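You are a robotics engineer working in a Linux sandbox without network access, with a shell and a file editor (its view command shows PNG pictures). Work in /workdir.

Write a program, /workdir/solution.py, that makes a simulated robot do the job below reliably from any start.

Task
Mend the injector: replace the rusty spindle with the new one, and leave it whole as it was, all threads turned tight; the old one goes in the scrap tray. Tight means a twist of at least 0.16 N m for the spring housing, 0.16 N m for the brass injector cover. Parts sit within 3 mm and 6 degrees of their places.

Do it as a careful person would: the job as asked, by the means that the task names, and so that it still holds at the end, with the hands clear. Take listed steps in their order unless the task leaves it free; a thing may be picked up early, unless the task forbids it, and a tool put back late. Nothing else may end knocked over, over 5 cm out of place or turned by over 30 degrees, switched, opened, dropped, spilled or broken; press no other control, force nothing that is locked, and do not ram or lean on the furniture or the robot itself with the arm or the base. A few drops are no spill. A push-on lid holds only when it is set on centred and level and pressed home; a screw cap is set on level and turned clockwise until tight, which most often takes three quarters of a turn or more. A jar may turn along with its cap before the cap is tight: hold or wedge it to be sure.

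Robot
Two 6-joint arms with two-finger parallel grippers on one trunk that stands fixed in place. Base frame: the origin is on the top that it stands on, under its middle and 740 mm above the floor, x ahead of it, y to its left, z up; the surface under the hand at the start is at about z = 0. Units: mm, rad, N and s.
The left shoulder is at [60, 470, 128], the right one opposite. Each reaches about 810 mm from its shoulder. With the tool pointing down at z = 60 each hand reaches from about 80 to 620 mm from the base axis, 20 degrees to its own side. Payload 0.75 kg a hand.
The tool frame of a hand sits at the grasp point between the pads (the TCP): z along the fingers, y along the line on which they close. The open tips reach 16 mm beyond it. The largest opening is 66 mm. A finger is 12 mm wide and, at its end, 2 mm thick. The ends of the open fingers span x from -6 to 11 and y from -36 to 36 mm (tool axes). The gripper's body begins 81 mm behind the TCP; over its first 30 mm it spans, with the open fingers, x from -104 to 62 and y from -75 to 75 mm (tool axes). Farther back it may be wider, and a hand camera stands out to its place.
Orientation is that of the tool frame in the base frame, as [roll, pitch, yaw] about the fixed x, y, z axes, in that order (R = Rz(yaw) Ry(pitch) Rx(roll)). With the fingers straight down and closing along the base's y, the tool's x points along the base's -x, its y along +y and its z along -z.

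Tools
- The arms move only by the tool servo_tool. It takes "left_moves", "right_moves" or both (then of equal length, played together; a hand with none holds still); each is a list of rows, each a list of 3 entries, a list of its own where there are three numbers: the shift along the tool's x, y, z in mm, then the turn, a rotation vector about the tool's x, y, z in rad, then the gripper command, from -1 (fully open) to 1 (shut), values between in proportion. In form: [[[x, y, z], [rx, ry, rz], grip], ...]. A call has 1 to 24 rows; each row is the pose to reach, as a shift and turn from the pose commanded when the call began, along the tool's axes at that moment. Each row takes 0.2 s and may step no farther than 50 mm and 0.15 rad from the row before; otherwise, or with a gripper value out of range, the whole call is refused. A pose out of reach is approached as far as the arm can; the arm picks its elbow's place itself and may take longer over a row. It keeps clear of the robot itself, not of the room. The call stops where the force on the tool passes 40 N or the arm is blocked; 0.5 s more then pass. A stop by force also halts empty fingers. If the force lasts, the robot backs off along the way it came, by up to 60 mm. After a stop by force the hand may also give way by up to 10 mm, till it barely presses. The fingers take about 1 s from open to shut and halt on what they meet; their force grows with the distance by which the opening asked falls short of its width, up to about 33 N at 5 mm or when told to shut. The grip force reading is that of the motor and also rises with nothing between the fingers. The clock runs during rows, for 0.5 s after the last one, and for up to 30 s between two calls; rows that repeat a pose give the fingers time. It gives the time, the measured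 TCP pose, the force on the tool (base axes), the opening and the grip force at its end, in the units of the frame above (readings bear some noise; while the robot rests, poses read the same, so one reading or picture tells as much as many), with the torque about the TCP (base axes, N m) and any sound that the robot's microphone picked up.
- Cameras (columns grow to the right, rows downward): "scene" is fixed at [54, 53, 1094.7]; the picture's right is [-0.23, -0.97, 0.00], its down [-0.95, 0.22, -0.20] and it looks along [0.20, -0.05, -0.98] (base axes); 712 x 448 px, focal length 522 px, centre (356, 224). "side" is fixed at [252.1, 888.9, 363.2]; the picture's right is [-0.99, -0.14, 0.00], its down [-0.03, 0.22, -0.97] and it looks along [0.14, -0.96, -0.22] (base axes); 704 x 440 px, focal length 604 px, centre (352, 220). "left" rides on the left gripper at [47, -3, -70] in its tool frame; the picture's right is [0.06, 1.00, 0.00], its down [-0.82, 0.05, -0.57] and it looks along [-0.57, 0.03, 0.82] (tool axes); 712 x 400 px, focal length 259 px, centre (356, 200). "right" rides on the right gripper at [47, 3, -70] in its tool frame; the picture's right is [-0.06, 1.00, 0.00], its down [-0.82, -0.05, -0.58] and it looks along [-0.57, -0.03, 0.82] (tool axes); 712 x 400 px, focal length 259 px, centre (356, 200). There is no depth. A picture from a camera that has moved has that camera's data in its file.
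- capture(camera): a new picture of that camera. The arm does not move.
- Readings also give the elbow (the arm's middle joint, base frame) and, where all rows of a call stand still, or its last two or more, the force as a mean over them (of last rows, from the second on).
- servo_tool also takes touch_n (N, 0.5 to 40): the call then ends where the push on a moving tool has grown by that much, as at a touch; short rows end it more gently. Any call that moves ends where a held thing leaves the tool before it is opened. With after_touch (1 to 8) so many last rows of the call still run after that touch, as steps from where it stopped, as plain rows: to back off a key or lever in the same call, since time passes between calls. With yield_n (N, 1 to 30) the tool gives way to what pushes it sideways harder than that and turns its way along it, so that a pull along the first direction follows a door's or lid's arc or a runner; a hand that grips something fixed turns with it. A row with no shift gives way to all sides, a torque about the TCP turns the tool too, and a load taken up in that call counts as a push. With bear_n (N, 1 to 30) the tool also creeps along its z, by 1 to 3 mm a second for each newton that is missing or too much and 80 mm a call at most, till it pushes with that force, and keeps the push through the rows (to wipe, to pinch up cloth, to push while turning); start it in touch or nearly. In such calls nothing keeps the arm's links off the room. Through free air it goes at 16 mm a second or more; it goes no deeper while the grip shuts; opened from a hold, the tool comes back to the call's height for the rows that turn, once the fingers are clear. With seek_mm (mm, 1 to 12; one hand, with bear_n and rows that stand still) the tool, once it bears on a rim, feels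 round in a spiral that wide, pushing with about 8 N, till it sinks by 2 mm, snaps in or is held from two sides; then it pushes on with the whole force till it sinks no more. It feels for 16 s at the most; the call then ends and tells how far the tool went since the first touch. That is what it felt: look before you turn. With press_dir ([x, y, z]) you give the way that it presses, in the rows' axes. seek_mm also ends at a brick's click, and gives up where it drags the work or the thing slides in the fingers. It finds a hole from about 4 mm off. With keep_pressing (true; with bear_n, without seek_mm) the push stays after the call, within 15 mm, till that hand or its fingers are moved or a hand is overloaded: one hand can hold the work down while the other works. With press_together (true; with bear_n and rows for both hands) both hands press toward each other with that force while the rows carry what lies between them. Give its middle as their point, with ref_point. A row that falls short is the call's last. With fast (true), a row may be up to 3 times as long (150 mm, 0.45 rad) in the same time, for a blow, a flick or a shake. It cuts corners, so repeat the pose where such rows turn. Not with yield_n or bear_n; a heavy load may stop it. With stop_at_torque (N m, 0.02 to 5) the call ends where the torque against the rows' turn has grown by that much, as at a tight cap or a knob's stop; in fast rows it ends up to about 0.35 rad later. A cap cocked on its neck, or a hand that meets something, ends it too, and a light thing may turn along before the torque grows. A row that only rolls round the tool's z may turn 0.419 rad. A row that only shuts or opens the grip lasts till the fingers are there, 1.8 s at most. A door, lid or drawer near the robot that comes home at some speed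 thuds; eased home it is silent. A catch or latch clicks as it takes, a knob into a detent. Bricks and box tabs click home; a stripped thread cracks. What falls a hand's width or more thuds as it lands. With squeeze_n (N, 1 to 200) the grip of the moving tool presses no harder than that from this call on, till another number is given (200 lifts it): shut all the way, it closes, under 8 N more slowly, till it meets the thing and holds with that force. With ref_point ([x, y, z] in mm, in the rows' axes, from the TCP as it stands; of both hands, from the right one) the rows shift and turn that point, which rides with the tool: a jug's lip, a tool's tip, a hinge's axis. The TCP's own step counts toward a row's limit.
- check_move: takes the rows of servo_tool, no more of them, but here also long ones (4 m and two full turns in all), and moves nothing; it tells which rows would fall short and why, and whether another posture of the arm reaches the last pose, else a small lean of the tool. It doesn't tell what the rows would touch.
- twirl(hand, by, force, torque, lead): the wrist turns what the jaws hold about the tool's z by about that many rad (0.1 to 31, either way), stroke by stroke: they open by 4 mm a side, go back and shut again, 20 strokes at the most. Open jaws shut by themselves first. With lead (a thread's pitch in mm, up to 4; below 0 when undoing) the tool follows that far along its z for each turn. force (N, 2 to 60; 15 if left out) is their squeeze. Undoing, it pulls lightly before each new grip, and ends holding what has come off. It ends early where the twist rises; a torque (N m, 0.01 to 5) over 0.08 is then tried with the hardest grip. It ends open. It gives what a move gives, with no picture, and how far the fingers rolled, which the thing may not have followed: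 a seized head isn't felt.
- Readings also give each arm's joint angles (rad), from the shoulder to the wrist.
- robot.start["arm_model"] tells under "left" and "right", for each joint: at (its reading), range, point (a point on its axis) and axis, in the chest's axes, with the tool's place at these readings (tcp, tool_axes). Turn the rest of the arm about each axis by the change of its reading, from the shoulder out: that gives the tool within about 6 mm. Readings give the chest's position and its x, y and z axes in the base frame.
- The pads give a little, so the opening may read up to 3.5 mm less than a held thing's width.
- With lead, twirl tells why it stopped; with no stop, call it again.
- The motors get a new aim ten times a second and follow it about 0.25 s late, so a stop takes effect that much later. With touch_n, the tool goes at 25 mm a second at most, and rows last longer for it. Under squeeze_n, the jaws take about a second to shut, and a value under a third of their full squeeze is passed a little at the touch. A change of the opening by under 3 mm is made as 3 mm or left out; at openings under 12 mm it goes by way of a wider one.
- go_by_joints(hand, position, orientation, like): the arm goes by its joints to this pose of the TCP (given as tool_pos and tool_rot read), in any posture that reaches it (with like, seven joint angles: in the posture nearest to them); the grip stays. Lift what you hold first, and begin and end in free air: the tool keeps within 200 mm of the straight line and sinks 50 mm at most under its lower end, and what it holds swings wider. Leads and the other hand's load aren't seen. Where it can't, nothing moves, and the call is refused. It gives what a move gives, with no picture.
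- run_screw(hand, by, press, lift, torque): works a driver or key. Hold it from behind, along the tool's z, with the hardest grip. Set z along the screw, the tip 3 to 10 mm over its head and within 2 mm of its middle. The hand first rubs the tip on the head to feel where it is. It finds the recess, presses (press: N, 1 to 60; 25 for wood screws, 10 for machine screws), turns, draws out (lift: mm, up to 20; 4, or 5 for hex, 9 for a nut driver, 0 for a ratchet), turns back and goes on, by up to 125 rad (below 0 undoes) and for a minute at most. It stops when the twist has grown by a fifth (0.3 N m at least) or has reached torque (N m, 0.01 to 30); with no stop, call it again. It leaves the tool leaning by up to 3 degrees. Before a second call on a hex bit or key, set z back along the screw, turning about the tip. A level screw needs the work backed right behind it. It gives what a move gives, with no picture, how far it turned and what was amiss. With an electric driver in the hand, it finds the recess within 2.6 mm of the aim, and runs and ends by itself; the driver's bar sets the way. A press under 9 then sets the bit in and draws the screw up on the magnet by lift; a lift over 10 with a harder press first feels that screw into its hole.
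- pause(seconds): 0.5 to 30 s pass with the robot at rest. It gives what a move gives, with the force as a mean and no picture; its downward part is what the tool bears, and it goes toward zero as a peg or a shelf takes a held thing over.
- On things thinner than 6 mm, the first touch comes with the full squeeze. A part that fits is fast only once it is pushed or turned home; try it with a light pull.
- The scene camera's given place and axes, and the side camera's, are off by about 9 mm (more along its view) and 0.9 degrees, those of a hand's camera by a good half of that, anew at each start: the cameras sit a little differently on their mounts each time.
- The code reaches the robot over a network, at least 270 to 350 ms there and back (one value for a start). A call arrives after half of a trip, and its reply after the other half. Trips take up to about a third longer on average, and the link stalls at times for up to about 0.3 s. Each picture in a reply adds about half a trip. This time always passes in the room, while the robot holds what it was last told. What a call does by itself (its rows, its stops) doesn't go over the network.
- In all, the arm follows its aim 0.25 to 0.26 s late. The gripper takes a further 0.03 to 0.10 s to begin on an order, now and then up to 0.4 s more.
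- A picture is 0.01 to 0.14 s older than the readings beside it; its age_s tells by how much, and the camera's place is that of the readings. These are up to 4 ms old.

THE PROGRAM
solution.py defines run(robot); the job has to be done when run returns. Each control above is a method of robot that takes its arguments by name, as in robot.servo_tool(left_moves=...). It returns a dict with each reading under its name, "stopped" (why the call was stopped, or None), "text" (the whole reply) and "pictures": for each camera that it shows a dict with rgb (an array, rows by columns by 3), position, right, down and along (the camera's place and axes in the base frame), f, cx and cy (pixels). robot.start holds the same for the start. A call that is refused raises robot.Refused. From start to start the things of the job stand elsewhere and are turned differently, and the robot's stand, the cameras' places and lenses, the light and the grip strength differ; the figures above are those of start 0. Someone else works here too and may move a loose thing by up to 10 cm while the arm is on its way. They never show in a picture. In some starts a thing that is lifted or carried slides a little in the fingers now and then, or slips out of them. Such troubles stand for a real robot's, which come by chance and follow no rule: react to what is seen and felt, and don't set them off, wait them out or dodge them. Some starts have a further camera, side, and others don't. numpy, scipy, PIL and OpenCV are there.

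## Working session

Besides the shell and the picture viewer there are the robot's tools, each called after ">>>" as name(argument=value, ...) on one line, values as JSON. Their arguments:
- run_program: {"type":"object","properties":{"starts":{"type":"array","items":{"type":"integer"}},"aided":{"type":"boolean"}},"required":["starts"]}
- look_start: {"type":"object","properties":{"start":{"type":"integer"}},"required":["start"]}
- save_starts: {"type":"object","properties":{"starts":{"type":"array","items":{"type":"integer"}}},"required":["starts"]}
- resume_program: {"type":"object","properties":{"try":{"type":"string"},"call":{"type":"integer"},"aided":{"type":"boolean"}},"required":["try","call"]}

Start 0 reads:
clock: 0.0
left_tool_pos: [352.4, 408.7, 314.9]
left_tool_rot: [3.138, -0.009, 3.14]
left_ft_force: [1.2, 0.7, -0.4]
left_wrist_torque: [0.06, -0.01, 0.0]
left_grip_width: 66.0
left_grip_force: 0.1
left_joint angles: [0.206, -0.157, 0.0, 1.456, -0.002, 1.854, 0.204]
left_elbow: [72.0, 467.9, 434.2]
right_tool_pos: [300.5, -469.9, 326.2]
right_tool_rot: [-3.141, -0.007, -3.14]
right_ft_force: [0.5, -0.4, 0.4]
right_wrist_torque: [-0.01, 0.0, 0.01]
right_grip_width: 66.0
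right_grip_force: 0.1
right_joint angles: [0.0, -0.335, 0.0, 1.585, 0.0, 1.901, -0.003]
right_elbow: [17.0, -470.0, 431.2]
chest position: [0.2, -0.1, 128.1]
chest axes: [[1.0, 0.0, 0.0], [0.0, 1.0, 0.0], [0.0, 0.0, 1.0]]
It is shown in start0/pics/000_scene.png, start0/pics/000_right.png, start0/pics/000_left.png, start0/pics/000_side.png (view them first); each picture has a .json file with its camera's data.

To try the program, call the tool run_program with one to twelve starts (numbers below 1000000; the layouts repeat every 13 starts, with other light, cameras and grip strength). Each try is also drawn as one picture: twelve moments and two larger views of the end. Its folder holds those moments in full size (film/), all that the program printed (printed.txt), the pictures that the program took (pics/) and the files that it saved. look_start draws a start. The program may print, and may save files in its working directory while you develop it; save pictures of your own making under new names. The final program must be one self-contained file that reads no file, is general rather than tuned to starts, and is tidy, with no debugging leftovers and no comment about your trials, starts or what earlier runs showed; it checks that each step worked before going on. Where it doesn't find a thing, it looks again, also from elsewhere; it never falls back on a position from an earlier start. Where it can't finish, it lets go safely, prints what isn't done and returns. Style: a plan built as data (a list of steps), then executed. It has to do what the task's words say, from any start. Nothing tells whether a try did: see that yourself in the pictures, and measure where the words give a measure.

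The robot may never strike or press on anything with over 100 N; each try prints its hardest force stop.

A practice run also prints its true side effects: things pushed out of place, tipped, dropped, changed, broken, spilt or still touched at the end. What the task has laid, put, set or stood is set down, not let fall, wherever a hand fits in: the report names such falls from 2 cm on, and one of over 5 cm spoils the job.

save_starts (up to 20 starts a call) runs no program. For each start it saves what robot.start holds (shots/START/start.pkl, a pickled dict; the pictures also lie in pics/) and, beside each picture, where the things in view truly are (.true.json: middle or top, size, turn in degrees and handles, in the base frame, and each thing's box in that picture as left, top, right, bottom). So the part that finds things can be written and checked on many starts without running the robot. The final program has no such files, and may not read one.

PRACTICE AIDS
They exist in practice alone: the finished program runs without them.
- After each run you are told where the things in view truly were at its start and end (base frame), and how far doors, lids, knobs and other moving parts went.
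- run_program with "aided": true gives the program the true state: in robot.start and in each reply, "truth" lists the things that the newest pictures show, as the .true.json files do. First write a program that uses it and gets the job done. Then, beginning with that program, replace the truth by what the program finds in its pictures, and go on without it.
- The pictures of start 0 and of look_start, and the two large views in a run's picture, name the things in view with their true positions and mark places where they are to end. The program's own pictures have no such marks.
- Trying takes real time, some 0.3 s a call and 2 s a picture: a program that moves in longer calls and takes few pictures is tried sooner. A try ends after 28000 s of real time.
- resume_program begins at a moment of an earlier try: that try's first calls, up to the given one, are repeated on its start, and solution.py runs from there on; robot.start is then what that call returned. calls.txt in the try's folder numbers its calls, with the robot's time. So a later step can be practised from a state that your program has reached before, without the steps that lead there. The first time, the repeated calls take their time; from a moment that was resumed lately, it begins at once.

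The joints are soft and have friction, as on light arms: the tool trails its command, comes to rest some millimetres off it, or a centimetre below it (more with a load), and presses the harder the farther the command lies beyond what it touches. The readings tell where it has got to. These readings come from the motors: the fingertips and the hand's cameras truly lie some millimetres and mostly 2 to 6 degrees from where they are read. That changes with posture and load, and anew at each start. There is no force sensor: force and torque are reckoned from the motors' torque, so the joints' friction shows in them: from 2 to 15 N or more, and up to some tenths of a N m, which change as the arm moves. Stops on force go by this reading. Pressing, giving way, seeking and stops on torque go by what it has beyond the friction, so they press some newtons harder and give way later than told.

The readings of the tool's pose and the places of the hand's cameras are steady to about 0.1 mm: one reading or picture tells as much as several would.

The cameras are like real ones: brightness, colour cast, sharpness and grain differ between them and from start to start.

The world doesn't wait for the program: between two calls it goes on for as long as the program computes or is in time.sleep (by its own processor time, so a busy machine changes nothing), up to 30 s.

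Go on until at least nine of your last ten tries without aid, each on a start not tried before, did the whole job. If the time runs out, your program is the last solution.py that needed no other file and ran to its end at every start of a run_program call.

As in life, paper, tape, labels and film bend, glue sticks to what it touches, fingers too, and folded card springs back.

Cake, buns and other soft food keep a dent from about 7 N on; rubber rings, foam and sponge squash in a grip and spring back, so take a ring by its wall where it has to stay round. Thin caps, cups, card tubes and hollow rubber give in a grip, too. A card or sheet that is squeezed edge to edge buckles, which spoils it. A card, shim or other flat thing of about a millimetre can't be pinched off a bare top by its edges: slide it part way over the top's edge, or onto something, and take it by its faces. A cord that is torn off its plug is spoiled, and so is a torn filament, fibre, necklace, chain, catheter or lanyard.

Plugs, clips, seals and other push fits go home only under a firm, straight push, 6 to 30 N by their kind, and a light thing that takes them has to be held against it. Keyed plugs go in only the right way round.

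```bash
cd /workdir; ls -laR . | head -60; for f in start0/pics/*.json; do echo $f; cat $f; echo; done; nproc; python3 -V
```

```text
.:
total 16
drwxr-xr-x  4 agent agent 4096 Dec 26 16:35 .
drwxr-xr-x 22 root  root  4096 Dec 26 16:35 ..
drwxr-xr-x  2 agent agent 4096 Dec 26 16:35 pics
drwxr-xr-x  3 agent agent 4096 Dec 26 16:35 start0

./pics:
total 8
drwxr-xr-x 2 agent agent 4096 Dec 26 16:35 .
drwxr-xr-x 4 agent agent 4096 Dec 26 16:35 ..

./start0:
total 12
drwxr-xr-x 3 agent agent 4096 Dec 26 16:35 .
drwxr-xr-x 4 agent agent 4096 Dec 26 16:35 ..
drwxr-xr-x 2 agent agent 4096 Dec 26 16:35 pics

./start0/pics:
total 1696
drwxr-xr-x 2 agent agent   4096 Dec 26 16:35 .
drwxr-xr-x 3 agent agent   4096 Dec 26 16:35 ..
-rw-r--r-- 1 agent agent    194 Jan  1  1970 000_left.json
-rw-r--r-- 1 agent agent 397425 Jan  1  1970 000_left.png
-rw-r--r-- 1 agent agent    193 Jan  1  1970 000_right.json
-rw-r--r-- 1 agent agent 337898 Jan  1  1970 000_right.png
-rw-r--r-- 1 agent agent    193 Jan  1  1970 000_scene.json
-rw-r--r-- 1 agent agent 542871 Jan  1  1970 000_scene.png
-rw-r--r-- 1 agent agent    195 Jan  1  1970 000_side.json
-rw-r--r-- 1 agent agent 425919 Jan  1  1970 000_side.png
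start0/pics/000_left.json
{"position": [305.5, 406.0, 385.2], "right": [-0.0582, 0.9983, 0.0049], "down": [0.8211, 0.045, 0.5689], "along": [0.5678, 0.0372, -0.8223], "f": 259.3, "cx": 356.0, "cy": 200.0, "age_s": 0.019}
start0/pics/000_right.json
{"position": [253.0, -467.3, 396.9], "right": [0.0579, 0.9983, 0.0008], "down": [0.8196, -0.048, 0.5709], "along": [0.57, -0.0323, -0.821], "f": 259.3, "cx": 356.0, "cy": 200.0, "age_s": 0.038}
start0/pics/000_scene.json
{"position": [54.0, 53.0, 1094.7], "right": [-0.225, -0.9744, 0.0], "down": [-0.9538, 0.2203, -0.2044], "along": [0.1992, -0.046, -0.9789], "f": 522.4, "cx": 356.0, "cy": 224.0, "age_s": 0.085}
start0/pics/000_side.json
{"position": [252.1, 888.9, 363.2], "right": [-0.9898, -0.1425, 0.0], "down": [-0.0319, 0.2216, -0.9746], "along": [0.1389, -0.9647, -0.2239], "f": 604.4, "cx": 352.0, "cy": 220.0, "age_s": 0.11}
2
Python 3.13.15
```

View /workdir/start0/pics/000_scene.png

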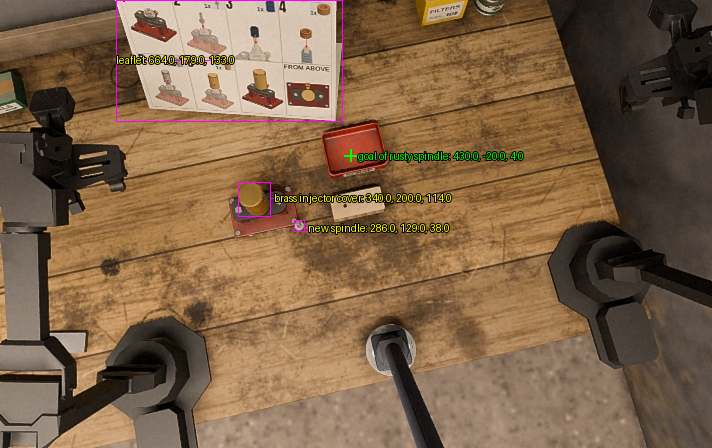

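View /workdir/start0/pics/000_right.png

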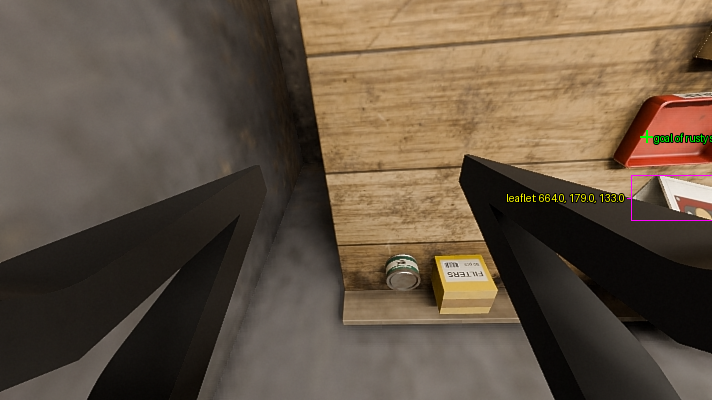

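View /workdir/start0/pics/000_left.png

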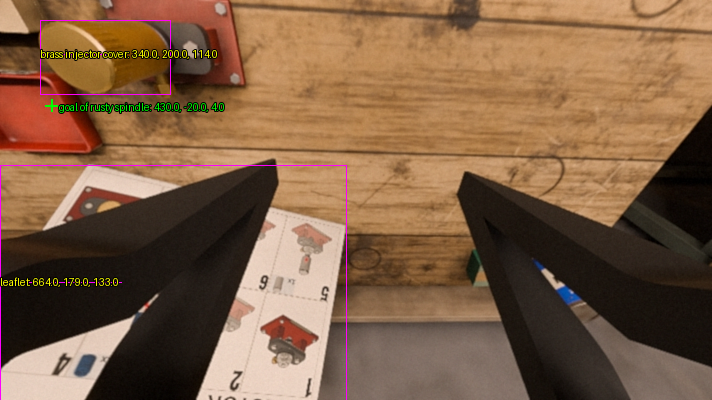

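View /workdir/start0/pics/000_side.png

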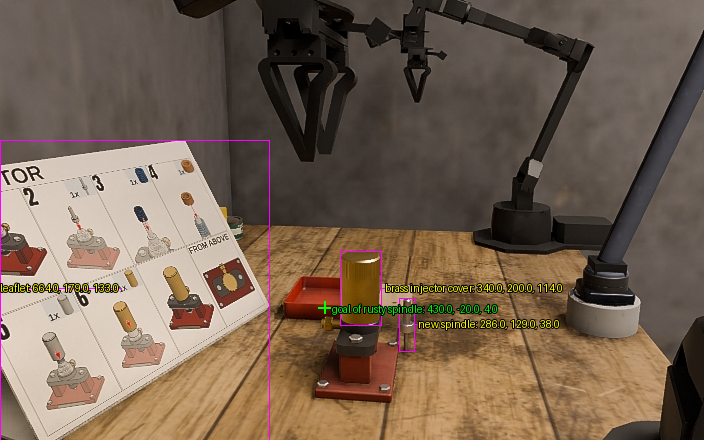

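>>> save_starts(starts=[0,1,2,3,4,5,6,7,8,9,10,11,12,13,14,15,16,17,18,19])

```text
shots/0: start.pkl, pics/000_scene.true.json, pics/000_right.true.json, pics/000_left.true.json, pics/000_side.true.json
shots/1: start.pkl, pics/000_scene.true.json, pics/000_right.true.json, pics/000_left.true.json, pics/000_side.true.json
shots/2: start.pkl, pics/000_scene.true.json, pics/000_right.true.json, pics/000_left.true.json, pics/000_side.true.json
shots/3: start.pkl, pics/000_scene.true.json, pics/000_right.true.json, pics/000_left.true.json, pics/000_side.true.json
shots/4: start.pkl, pics/000_scene.true.json, pics/000_right.true.json, pics/000_left.true.json, pics/000_side.true.json
shots/5: start.pkl, pics/000_scene.true.json, pics/000_right.true.json, pics/000_left.true.json, pics/000_side.true.json
shots/6: start.pkl, pics/000_scene.true.json, pics/000_right.true.json, pics/000_left.true.json, pics/000_side.true.json
shots/7: start.pkl, pics/000_scene.true.json, pics/000_right.true.json, pics/000_left.true.json, pics/000_side.true.json
shots/8: start.pkl, pics/000_scene.true.json, pics/000_right.true.json, pics/000_left.true.json, pics/000_side.true.json
shots/9: start.pkl, pics/000_scene.true.json, pics/000_right.true.json, pics/000_left.true.json, pics/000_side.true.json
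shots/10: start.pkl, pics/000_scene.true.json, pics/000_right.true.json, pics/000_left.true.json, pics/000_side.true.json
shots/11: start.pkl, pics/000_scene.true.json, pics/000_right.true.json, pics/000_left.true.json, pics/000_side.true.json
shots/12: start.pkl, pics/000_scene.true.json, pics/000_right.true.json, pics/000_left.true.json, pics/000_side.true.json
shots/13: start.pkl, pics/000_scene.true.json, pics/000_right.true.json, pics/000_left.true.json, pics/000_side.true.json
shots/14: start.pkl, pics/000_scene.true.json, pics/000_right.true.json, pics/000_left.true.json, pics/000_side.true.json
shots/15: start.pkl, pics/000_scene.true.json, pics/000_right.true.json, pics/000_left.true.json, pics/000_side.true.json
shots/16: start.pkl, pics/000_scene.true.json, pics/000_right.true.json, pics/000_left.true.json, pics/000_side.true.json
shots/17: start.pkl, pics/000_scene.true.json, pics/000_right.true.json, pics/000_left.true.json, pics/000_side.true.json
shots/18: start.pkl, pics/000_scene.true.json, pics/000_right.true.json, pics/000_left.true.json, pics/000_side.true.json
shots/19: start.pkl, pics/000_scene.true.json, pics/000_right.true.json, pics/000_left.true.json, pics/000_side.true.json
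```

```bash
cd /workdir; ls shots/0 shots/0/pics; for f in shots/0/pics/*.true.json; do echo $f; cat $f; echo; done; python3 -c "
import pickle
d=pickle.load(open('shots/0/start.pkl','rb'))
for k,v in d.items():
    if k=='pictures':
        for c,p in v.items(): print(c,{a:(b if a!='rgb' else b.shape) for a,b in p.items()})
    else: print(k,v)
"; pip list 2>/dev/null
```

```text
shots/0:
pics
start.pkl

shots/0/pics:
000_left.json
000_left.png
000_left.true.json
000_right.json
000_right.png
000_right.true.json
000_scene.json
000_scene.png
000_scene.true.json
000_side.json
000_side.png
000_side.true.json
shots/0/pics/000_left.true.json
{"time_s": 0.0, "things": [{"name": "new spindle", "centre": [286.0, 129.0, 38.0], "size": [20.0, 20.0, 75.0], "yaw": 158.0, "tilt": 0, "foot_top_z": [0.0, 75.0]}, {"name": "brass injector cover", "centre": [340.0, 200.0, 114.0], "size": [48.0, 48.0, 80.0], "yaw": -90.0, "tilt": 0, "foot_top_z": [74.0, 154.0], "box": [40, 20, 170, 94]}, {"name": "scrap tray", "top": [430.0, -20.0, 4.0], "size": [120.0, 90.0], "yaw": -90.0}, {"name": "leaflet", "centre": [664.0, 179.0, 133.0], "size": [420.0, 193.0, 265.0], "yaw": -107.0, "tilt": 0, "foot_top_z": [0.0, 265.0], "box": [0, 165, 346, 400]}]}
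shots/0/pics/000_right.true.json
{"time_s": 0.0, "things": [{"name": "new spindle", "centre": [286.0, 129.0, 38.0], "size": [20.0, 20.0, 75.0], "yaw": 158.0, "tilt": 0, "foot_top_z": [0.0, 75.0]}, {"name": "brass injector cover", "centre": [340.0, 200.0, 114.0], "size": [48.0, 48.0, 80.0], "yaw": -90.0, "tilt": 0, "foot_top_z": [74.0, 154.0]}, {"name": "scrap tray", "top": [430.0, -20.0, 4.0], "size": [120.0, 90.0], "yaw": -90.0}, {"name": "leaflet", "centre": [664.0, 179.0, 133.0], "size": [420.0, 193.0, 265.0], "yaw": -107.0, "tilt": 0, "foot_top_z": [0.0, 265.0], "box": [631, 175, 712, 220]}]}
shots/0/pics/000_scene.true.json
{"time_s": 0.0, "things": [{"name": "new spindle", "centre": [286.0, 129.0, 38.0], "size": [20.0, 20.0, 75.0], "yaw": 158.0, "tilt": 0, "foot_top_z": [0.0, 75.0], "box": [294, 220, 304, 231]}, {"name": "brass injector cover", "centre": [340.0, 200.0, 114.0], "size": [48.0, 48.0, 80.0], "yaw": -90.0, "tilt": 0, "foot_top_z": [74.0, 154.0], "box": [238, 182, 270, 216]}, {"name": "scrap tray", "top": [430.0, -20.0, 4.0], "size": [120.0, 90.0], "yaw": -90.0}, {"name": "leaflet", "centre": [664.0, 179.0, 133.0], "size": [420.0, 193.0, 265.0], "yaw": -107.0, "tilt": 0, "foot_top_z": [0.0, 265.0], "box": [116, 0, 342, 121]}]}
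shots/0/pics/000_side.true.json
{"time_s": 0.0, "things": [{"name": "new spindle", "centre": [286.0, 129.0, 38.0], "size": [20.0, 20.0, 75.0], "yaw": 158.0, "tilt": 0, "foot_top_z": [0.0, 75.0], "box": [399, 298, 414, 351]}, {"name": "brass injector cover", "centre": [340.0, 200.0, 114.0], "size": [48.0, 48.0, 80.0], "yaw": -90.0, "tilt": 0, "foot_top_z": [74.0, 154.0], "box": [340, 251, 381, 325]}, {"name": "scrap tray", "top": [430.0, -20.0, 4.0], "size": [120.0, 90.0], "yaw": -90.0}, {"name": "leaflet", "centre": [664.0, 179.0, 133.0], "size": [420.0, 193.0, 265.0], "yaw": -107.0, "tilt": 0, "foot_top_z": [0.0, 265.0], "box": [0, 140, 269, 440]}]}
stopped None
text clock: 0.0
left_tool_pos: [352.4, 408.7, 314.9]
left_tool_rot: [3.138, -0.009, 3.14]
left_ft_force: [1.2, 0.7, -0.4]
left_wrist_torque: [0.06, -0.01, 0.0]
left_grip_width: 66.0
left_grip_force: 0.1
left_joint angles: [0.206, -0.157, 0.0, 1.456, -0.002, 1.854, 0.204]
left_elbow: [72.0, 467.9, 434.2]
right_tool_pos: [300.5, -469.9, 326.2]
right_tool_rot: [-3.141, -0.007, -3.14]
right_ft_force: [0.5, -0.4, 0.4]
right_wrist_torque: [-0.01, 0.0, 0.01]
right_grip_width: 66.0
right_grip_force: 0.1
right_joint angles: [0.0, -0.335, 0.0, 1.585, 0.0, 1.901, -0.003]
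right_elbow: [17.0, -470.0, 431.2]
chest position: [0.2, -0.1, 128.1]
chest axes: [[1.0, 0.0, 0.0], [0.0, 1.0, 0.0], [0.0, 0.0, 1.0]]
clock 0.0
left_tool_pos [352.4, 408.7, 314.9]
left_tool_rot [3.138, -0.009, 3.14]
left_ft_force [1.2, 0.7, -0.4]
left_wrist_torque [0.06, -0.01, 0.0]
left_grip_width 66.0
left_grip_force 0.1
left_joint angles [0.206, -0.157, 0.0, 1.456, -0.002, 1.854, 0.204]
left_elbow [72.0, 467.9, 434.2]
right_tool_pos [300.5, -469.9, 326.2]
right_tool_rot [-3.141, -0.007, -3.14]
right_ft_force [0.5, -0.4, 0.4]
right_wrist_torque [-0.01, 0.0, 0.01]
right_grip_width 66.0
right_grip_force 0.1
right_joint angles [0.0, -0.335, 0.0, 1.585, 0.0, 1.901, -0.003]
right_elbow [17.0, -470.0, 431.2]
chest position [0.2, -0.1, 128.1]
chest axes [[1.0, 0.0, 0.0], [0.0, 1.0, 0.0], [0.0, 0.0, 1.0]]
scene {'position': array([  54. ,   53. , 1094.7]), 'right': array([-0.225 , -0.9744,  0.    ]), 'down': array([-0.9538,  0.2203, -0.2044]), 'along': array([ 0.1992, -0.046 , -0.9789]), 'f': 522.4, 'cx': 356.0, 'cy': 224.0, 'age_s': 0.085, 'rgb': (448, 712, 3)}
right {'position': array([ 253. , -467.3,  396.9]), 'right': array([5.790e-02, 9.983e-01, 8.000e-04]), 'down': array([ 0.8196, -0.048 ,  0.5709]), 'along': array([ 0.57  , -0.0323, -0.821 ]), 'f': 259.3, 'cx': 356.0, 'cy': 200.0, 'age_s': 0.038, 'rgb': (400, 712, 3)}
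left {'position': array([305.5, 406. , 385.2]), 'right': array([-0.0582,  0.9983,  0.0049]), 'down': array([0.8211, 0.045 , 0.5689]), 'along': array([ 0.5678,  0.0372, -0.8223]), 'f': 259.3, 'cx': 356.0, 'cy': 200.0, 'age_s': 0.019, 'rgb': (400, 712, 3)}
side {'position': array([252.1, 888.9, 363.2]), 'right': array([-0.9898, -0.1425,  0.    ]), 'down': array([-0.0319,  0.2216, -0.9746]), 'along': array([ 0.1389, -0.9647, -0.2239]), 'f': 604.4, 'cx': 352.0, 'cy': 220.0, 'age_s': 0.11, 'rgb': (440, 704, 3)}
arm_model {'left': {'at': [0.20682, -0.15708, 0.0, 1.45473, -0.00087, 1.85406, 0.20438], 'range': [[-3.05433, 3.05433], [-1.81514, 1.22173], [0.0, 0.0], [0.03491, 3.10669], [-3.05433, 3.05433], [-1.8326, 2.19911], [-3.05433, 3.05433]], 'point': [[60.0, 470.0, -48.0], [60.0, 470.0, 0.0], [60.0, 470.0, 0.0], [71.7, 467.6, 305.7], [260.1, 428.0, 359.6], [354.4, 408.2, 386.5], [353.4, 408.6, 281.8]], 'axis': [[0.0, 0.0, -1.0], [0.2053, 0.9787, 0.0], [0.0, 0.0, 0.0], [0.2053, 0.9787, 0.0], [-0.9424, 0.1977, -0.2696], [0.2051, 0.9787, 0.0009], [0.0099, -0.003, 0.9999]], 'slides': [False, False, False, False, False, False, False], 'tcp': [352.5, 408.8, 186.8], 'tool_axes': [[-1.0, 0.0013, 0.0091], [0.0013, 1.0, 0.003], [-0.0091, 0.003, -1.0]]}, 'right': {'at': [-0.00035, -0.33598, 0.0, 1.58476, -0.00017, 1.90014, -0.00349], 'range': [[-3.05433, 3.05433], [-1.81514, 1.22173], [0.0, 0.0], [0.03491, 3.10669], [-3.05433, 3.05433], [-1.8326, 2.19911], [-3.05433, 3.05433]], 'point': [[60.0, -470.0, -48.0], [60.0, -470.0, 0.0], [60.0, -470.0, 0.0], [17.3, -470.0, 302.9], [207.1, -470.1, 366.2], [301.9, -470.1, 397.8], [301.1, -470.1, 293.1]], 'axis': [[0.0, 0.0, 1.0], [0.0004, 1.0, 0.0], [0.0, 0.0, 0.0], [0.0004, 1.0, 0.0], [0.9486, -0.0004, 0.3165], [0.0004, 1.0, -0.0001], [-0.0073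, -0.0001, -1.0]], 'slides': [False, False, False, False, False, False, False], 'tcp': [300.5, -470.1, 198.1], 'tool_axes': [[-1.0, -0.0023, 0.0066], [-0.0023, 1.0, -0.0001], [-0.0066, -0.0001, -1.0]]}}
```

```bash
cd /workdir; cat > t1.py <<'E'
import json,pickle,numpy as np,cv2,os
for s in range(20):
    d=pickle.load(open(f'shots/{s}/start.pkl','rb'))
    t=json.load(open(f'shots/{s}/pics/000_scene.true.json'))
    print(s,list(d['pictures']),d['left_tool_pos'],d['right_tool_pos'],d['pictures']['scene']['position'],d['pictures']['scene']['f'],d['pictures']['left']['f'], d['arm_model']['left']['point'][1])
    for th in t['things']: print('    ',th['name'],th.get('centre',th.get('top')),th['size'],th['yaw'],th.get('foot_top_z'))
ims=[pickle.load(open(f'shots/{s}/start.pkl','rb'))['pictures']['scene']['rgb'] for s in range(20)]
for k in range(3):
    sub=ims[k*6:k*6+6]
    im=np.vstack([np.hstack(sub[i*2:i*2+2]) for i in range(3)])
    cv2.imwrite(f'm{k}.png',im[:,:,::-1])
E
python3 t1.py
```

```text
0 ['scene', 'right', 'left', 'side'] [352.4, 408.7, 314.9] [300.5, -469.9, 326.2] [  54.    53.  1094.7] 522.4 259.3 [60.0, 470.0, 0.0]
     new spindle [286.0, 129.0, 38.0] [20.0, 20.0, 75.0] 158.0 [0.0, 75.0]
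     brass injector cover [340.0, 200.0, 114.0] [48.0, 48.0, 80.0] -90.0 [74.0, 154.0]
     scrap tray [430.0, -20.0, 4.0] [120.0, 90.0] -90.0 None
     leaflet [664.0, 179.0, 133.0] [420.0, 193.0, 265.0] -107.0 [0.0, 265.0]
1 ['scene', 'right', 'left', 'side'] [314.7, 453.1, 362.0] [300.4, -470.1, 326.1] [  85.2   42.8 1133.3] 601.3 259.3 [60.0, 470.0, 0.0]
     new spindle [268.0, 126.0, 38.0] [20.0, 20.0, 75.0] -62.0 [0.0, 75.0]
     brass injector cover [240.0, 200.0, 114.0] [48.0, 48.0, 80.0] -90.0 [74.0, 154.0]
     scrap tray [330.0, -20.0, 4.0] [120.0, 90.0] -90.0 None
     leaflet [450.0, 304.0, 133.0] [420.0, 193.0, 265.0] -76.0 [0.0, 265.0]
     wax tin [627.0, -411.0, 23.0] [72.0, 72.0, 45.0] -83.0 [0.0, 45.0]
2 ['scene', 'right', 'left', 'side'] [345.6, 385.9, 272.3] [300.4, -469.6, 326.5] [-136.9   60.7 1118.4] 548.4 259.3 [60.0, 470.0, 0.0]
     new spindle [109.0, 123.0, 38.0] [20.0, 20.0, 75.0] 124.0 [0.0, 75.0]
     brass injector cover [140.0, 200.0, 114.0] [48.0, 48.0, 80.0] -90.0 [74.0, 154.0]
     scrap tray [230.0, -20.0, 4.0] [120.0, 90.0] -90.0 None
     leaflet [436.0, 284.0, 133.0] [420.0, 193.0, 265.0] -82.0 [0.0, 265.0]
     wax tin [527.0, -411.0, 23.0] [72.0, 72.0, 45.0] -83.0 [0.0, 45.0]
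     carton [540.0, -290.0, 45.0] [100.0, 80.0, 90.0] -90.0 [0.0, 90.0]
3 ['scene', 'right', 'left', 'side'] [291.4, 300.7, 352.8] [300.9, -470.2, 326.4] [-167.7  -83.9 1128.1] 585.0 259.3 [60.0, 470.0, 0.0]
     new spindle [156.0, 72.0, 38.0] [20.0, 20.0, 75.0] 33.0 [0.0, 75.0]
     brass injector cover [140.0, 150.0, 114.0] [48.0, 48.0, 80.0] -90.0 [74.0, 154.0]
     scrap tray [230.0, -70.0, 4.0] [120.0, 90.0] -90.0 None
     leaflet [386.0, 277.0, 133.0] [420.0, 193.0, 265.0] -105.0 [0.0, 265.0]
     wax tin [527.0, -461.0, 23.0] [72.0, 72.0, 45.0] -83.0 [0.0, 45.0]
     carton [540.0, -340.0, 45.0] [100.0, 80.0, 90.0] -90.0 [0.0, 90.0]
4 ['scene', 'right', 'left', 'side'] [303.9, 334.8, 312.4] [300.1, -470.4, 309.2] [-210.8  128.  1069.2] 601.0 259.3 [60.0, 470.0, 0.0]
     new spindle [142.0, 124.0, 38.0] [20.0, 20.0, 75.0] -27.0 [0.0, 75.0]
     brass injector cover [140.0, 200.0, 114.0] [48.0, 48.0, 80.0] -90.0 [74.0, 154.0]
     scrap tray [230.0, -20.0, 4.0] [120.0, 90.0] -90.0 None
     leaflet [320.0, 292.0, 133.0] [420.0, 193.0, 265.0] -78.0 [0.0, 265.0]
     wax tin [527.0, -411.0, 23.0] [72.0, 72.0, 45.0] -83.0 [0.0, 45.0]
     carton [540.0, -290.0, 45.0] [100.0, 80.0, 90.0] -90.0 [0.0, 90.0]
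5 ['scene', 'right', 'left', 'side'] [359.3, 394.9, 319.3] [300.3, -470.2, 326.2] [ -20.2   54.3 1126.7] 541.5 259.3 [60.0, 470.0, 0.0]
     new spindle [173.0, 71.0, 38.0] [20.0, 20.0, 75.0] -168.0 [0.0, 75.0]
     brass injector cover [240.0, 200.0, 114.0] [48.0, 48.0, 80.0] -90.0 [74.0, 154.0]
     scrap tray [330.0, -20.0, 4.0] [120.0, 90.0] -90.0 None
     leaflet [478.0, 310.0, 133.0] [420.0, 193.0, 265.0] -77.0 [0.0, 265.0]
     wax tin [627.0, -411.0, 23.0] [72.0, 72.0, 45.0] -83.0 [0.0, 45.0]
6 ['scene', 'right', 'left', 'side'] [372.3, 442.6, 272.1] [300.6, -470.2, 325.9] [ -58.3 -210.6 1093.5] 562.7 259.3 [60.0, 470.0, 0.0]
     new spindle [96.0, -139.0, 10.0] [20.0, 20.0, 75.0] 114.0 [-5.0, 26.0]
     brass injector cover [240.0, 200.0, 114.0] [48.0, 48.0, 80.0] -90.0 [74.0, 154.0]
     scrap tray [315.0, 52.0, 4.0] [120.0, 90.0] 72.0 None
     leaflet [552.0, 183.0, 133.0] [420.0, 193.0, 265.0] -85.0 [0.0, 265.0]
7 ['scene', 'right', 'left', 'side'] [291.4, 396.6, 319.4] [300.6, -469.8, 325.8] [-195.6 -142.7 1053. ] 582.6 259.3 [60.0, 470.0, 0.0]
     new spindle [191.0, 186.0, 38.0] [20.0, 20.0, 75.0] 100.0 [0.0, 75.0]
     brass injector cover [140.0, 200.0, 114.0] [48.0, 48.0, 80.0] -90.0 [74.0, 154.0]
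     scrap tray [230.0, -20.0, 4.0] [120.0, 90.0] -90.0 None
     leaflet [470.0, 165.0, 133.0] [420.0, 193.0, 265.0] -87.0 [0.0, 265.0]
     wax tin [527.0, -411.0, 23.0] [72.0, 72.0, 45.0] -83.0 [0.0, 45.0]
     carton [540.0, -290.0, 45.0] [100.0, 80.0, 90.0] -90.0 [0.0, 90.0]
8 ['scene', 'right', 'left', 'side'] [289.2, 303.0, 346.1] [300.4, -469.9, 326.1] [-336.   -90.  1442.1] 615.4 259.3 [60.0, 470.0, 0.0]
     new spindle [134.0, 44.0, 38.0] [20.0, 20.0, 75.0] 53.0 [0.0, 75.0]
     brass injector cover [190.0, 200.0, 114.0] [48.0, 48.0, 80.0] -90.0 [74.0, 154.0]
     scrap tray [280.0, -20.0, 4.0] [120.0, 90.0] -90.0 None
     leaflet [408.0, 287.0, 133.0] [420.0, 193.0, 265.0] -95.0 [0.0, 265.0]
     wax tin [577.0, -411.0, 23.0] [72.0, 72.0, 45.0] -83.0 [0.0, 45.0]
     carton [590.0, -290.0, 45.0] [100.0, 80.0, 90.0] -90.0 [0.0, 90.0]
     spindle block [97.0, 66.0, 15.0] [110.0, 50.0, 30.0] -78.0 [0.0, 30.0]
9 ['scene', 'right', 'left', 'side'] [378.7, 401.5, 292.2] [300.5, -470.2, 326.1] [-197.7  126.4 1076.7] 593.5 259.3 [60.0, 470.0, 0.0]
     new spindle [134.0, 45.0, 38.0] [20.0, 20.0, 75.0] -152.0 [0.0, 75.0]
     brass injector cover [240.0, 200.0, 114.0] [48.0, 48.0, 80.0] -90.0 [74.0, 154.0]
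     scrap tray [330.0, -20.0, 4.0] [120.0, 90.0] -90.0 None
     leaflet [454.0, 294.0, 133.0] [420.0, 193.0, 265.0] -79.0 [0.0, 265.0]
     wax tin [627.0, -411.0, 23.0] [72.0, 72.0, 45.0] -83.0 [0.0, 45.0]
10 ['scene', 'right', 'left', 'side'] [256.8, 373.4, 353.9] [300.5, -470.1, 326.1] [ -28.5 -266.  1043.6] 559.9 259.3 [60.0, 470.0, 0.0]
     new spindle [184.0, 276.0, 38.0] [20.0, 20.0, 75.0] 72.0 [0.0, 75.0]
     brass injector cover [190.0, 200.0, 114.0] [48.0, 48.0, 80.0] -90.0 [74.0, 154.0]
     scrap tray [280.0, -20.0, 4.0] [120.0, 90.0] -90.0 None
     wax tin [577.0, -411.0, 23.0] [72.0, 72.0, 45.0] -83.0 [0.0, 45.0]
     leaflet [531.0, 187.0, 133.0] [420.0, 193.0, 265.0] -83.0 [0.0, 265.0]
     carton [590.0, -290.0, 45.0] [100.0, 80.0, 90.0] -90.0 [0.0, 90.0]
11 ['scene', 'right', 'left', 'side'] [349.1, 413.2, 271.6] [300.4, -470.1, 326.6] [ -76.8 -119.4 1110. ] 577.4 259.3 [60.0, 470.0, 0.0]
     new spindle [242.0, 69.0, 10.0] [20.0, 20.0, 75.0] 172.0 [-7.0, 27.0]
     brass injector cover [240.0, 200.0, 114.0] [48.0, 48.0, 80.0] -90.0 [74.0, 154.0]
     scrap tray [330.0, -20.0, 4.0] [120.0, 90.0] -90.0 None
     leaflet [465.0, 301.0, 133.0] [420.0, 193.0, 265.0] -83.0 [0.0, 265.0]
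     wax tin [627.0, -411.0, 23.0] [72.0, 72.0, 45.0] -83.0 [0.0, 45.0]
12 ['scene', 'right', 'left', 'side'] [285.0, 306.9, 312.0] [300.9, -470.1, 326.3] [ -58.6  147.7 1074.8] 590.9 259.3 [60.0, 470.0, 0.0]
     new spindle [146.0, 56.0, 10.0] [20.0, 20.0, 75.0] -104.0 [-7.0, 27.0]
     brass injector cover [340.0, 200.0, 114.0] [48.0, 48.0, 80.0] -90.0 [74.0, 154.0]
     scrap tray [430.0, -20.0, 4.0] [120.0, 90.0] -90.0 None
     spindle block [244.0, 43.0, 15.0] [110.0, 50.0, 30.0] -102.0 [0.0, 30.0]
     leaflet [633.0, 289.0, 133.0] [420.0, 193.0, 265.0] -74.0 [0.0, 265.0]
13 ['scene', 'right', 'left', 'side'] [260.4, 327.9, 368.0] [300.6, -470.3, 326.2] [ 1.4980e+02 -4.0000e-01  1.1449e+03] 615.4 259.3 [60.0, 470.0, 0.0]
     new spindle [286.0, 129.0, 38.0] [20.0, 20.0, 75.0] 158.0 [0.0, 75.0]
     brass injector cover [340.0, 200.0, 114.0] [48.0, 48.0, 80.0] -90.0 [74.0, 154.0]
     scrap tray [430.0, -20.0, 4.0] [120.0, 90.0] -90.0 None
14 ['scene', 'right', 'left', 'side'] [351.5, 453.3, 305.2] [300.3, -470.0, 325.9] [-141.4    4.2 1073.8] 550.2 259.3 [60.0, 470.0, 0.0]
     new spindle [268.0, 126.0, 38.0] [20.0, 20.0, 75.0] -62.0 [0.0, 75.0]
     brass injector cover [240.0, 200.0, 114.0] [48.0, 48.0, 80.0] -90.0 [74.0, 154.0]
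     scrap tray [330.0, -20.0, 4.0] [120.0, 90.0] -90.0 None
     leaflet [450.0, 304.0, 133.0] [420.0, 193.0, 265.0] -76.0 [0.0, 265.0]
     wax tin [627.0, -411.0, 23.0] [72.0, 72.0, 45.0] -83.0 [0.0, 45.0]
15 ['scene', 'right', 'left', 'side'] [318.8, 495.8, 338.6] [300.5, -469.7, 326.5] [-112.7  200.2 1141.1] 615.4 259.3 [60.0, 470.0, 0.0]
     new spindle [109.0, 123.0, 38.0] [20.0, 20.0, 75.0] 124.0 [0.0, 75.0]
     brass injector cover [140.0, 200.0, 114.0] [48.0, 48.0, 80.0] -90.0 [74.0, 154.0]
     scrap tray [230.0, -20.0, 4.0] [120.0, 90.0] -90.0 None
     leaflet [436.0, 284.0, 133.0] [420.0, 193.0, 265.0] -82.0 [0.0, 265.0]
     wax tin [527.0, -411.0, 23.0] [72.0, 72.0, 45.0] -83.0 [0.0, 45.0]
     carton [540.0, -290.0, 45.0] [100.0, 80.0, 90.0] -90.0 [0.0, 90.0]
     carton [526.0, 730.0, 23.0] [100.0, 70.0, 45.0] -85.0 [0.0, 45.0]
16 ['scene', 'right', 'left', 'side'] [318.5, 495.0, 272.4] [300.7, -470.2, 326.1] [ -76.1  -19.2 1152.3] 503.5 259.3 [60.0, 470.0, 0.0]
     new spindle [156.0, 72.0, 38.0] [20.0, 20.0, 75.0] 33.0 [0.0, 75.0]
     brass injector cover [140.0, 150.0, 114.0] [48.0, 48.0, 80.0] -90.0 [74.0, 154.0]
     scrap tray [230.0, -70.0, 4.0] [120.0, 90.0] -90.0 None
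     leaflet [386.0, 277.0, 133.0] [420.0, 193.0, 265.0] -105.0 [0.0, 265.0]
     carton [526.0, 680.0, 23.0] [100.0, 70.0, 45.0] -85.0 [0.0, 45.0]
     wax tin [527.0, -461.0, 23.0] [72.0, 72.0, 45.0] -83.0 [0.0, 45.0]
     carton [540.0, -340.0, 45.0] [100.0, 80.0, 90.0] -90.0 [0.0, 90.0]
     paraffin tin [543.0, 807.0, 60.0] [86.0, 86.0, 120.0] -90.0 [0.0, 120.0]
17 ['scene', 'right', 'left', 'side'] [284.2, 390.2, 272.9] [396.2, -470.5, 268.8] [-159.3  -85.3 1099.6] 606.1 259.3 [60.0, 470.0, 0.0]
     new spindle [142.0, 124.0, 38.0] [20.0, 20.0, 75.0] -27.0 [0.0, 75.0]
     brass injector cover [140.0, 200.0, 114.0] [48.0, 48.0, 80.0] -90.0 [74.0, 154.0]
     scrap tray [230.0, -20.0, 4.0] [120.0, 90.0] -90.0 None
     leaflet [320.0, 292.0, 133.0] [420.0, 193.0, 265.0] -78.0 [0.0, 265.0]
     wax tin [527.0, -411.0, 23.0] [72.0, 72.0, 45.0] -83.0 [0.0, 45.0]
     carton [540.0, -290.0, 45.0] [100.0, 80.0, 90.0] -90.0 [0.0, 90.0]
18 ['scene', 'right', 'left', 'side'] [306.4, 371.2, 307.8] [300.5, -470.2, 326.2] [ -19.9   23.5 1128.8] 558.4 259.3 [60.0, 470.0, 0.0]
     new spindle [173.0, 71.0, 38.0] [20.0, 20.0, 75.0] -168.0 [0.0, 75.0]
     brass injector cover [240.0, 200.0, 114.0] [48.0, 48.0, 80.0] -90.0 [74.0, 154.0]
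     scrap tray [330.0, -20.0, 4.0] [120.0, 90.0] -90.0 None
     leaflet [478.0, 310.0, 133.0] [420.0, 193.0, 265.0] -77.0 [0.0, 265.0]
     wax tin [627.0, -411.0, 23.0] [72.0, 72.0, 45.0] -83.0 [0.0, 45.0]
19 ['scene', 'right', 'left', 'side'] [337.1, 449.4, 339.9] [300.6, -470.3, 325.8] [  -4.5   53.6 1128.6] 439.3 259.3 [60.0, 470.0, 0.0]
     new spindle [96.0, -139.0, 10.0] [20.0, 20.0, 75.0] 114.0 [-5.0, 26.0]
     brass injector cover [240.0, 200.0, 114.0] [48.0, 48.0, 80.0] -90.0 [74.0, 154.0]
     scrap tray [315.0, 52.0, 4.0] [120.0, 90.0] 72.0 None
     leaflet [552.0, 183.0, 133.0] [420.0, 193.0, 265.0] -85.0 [0.0, 265.0]
```

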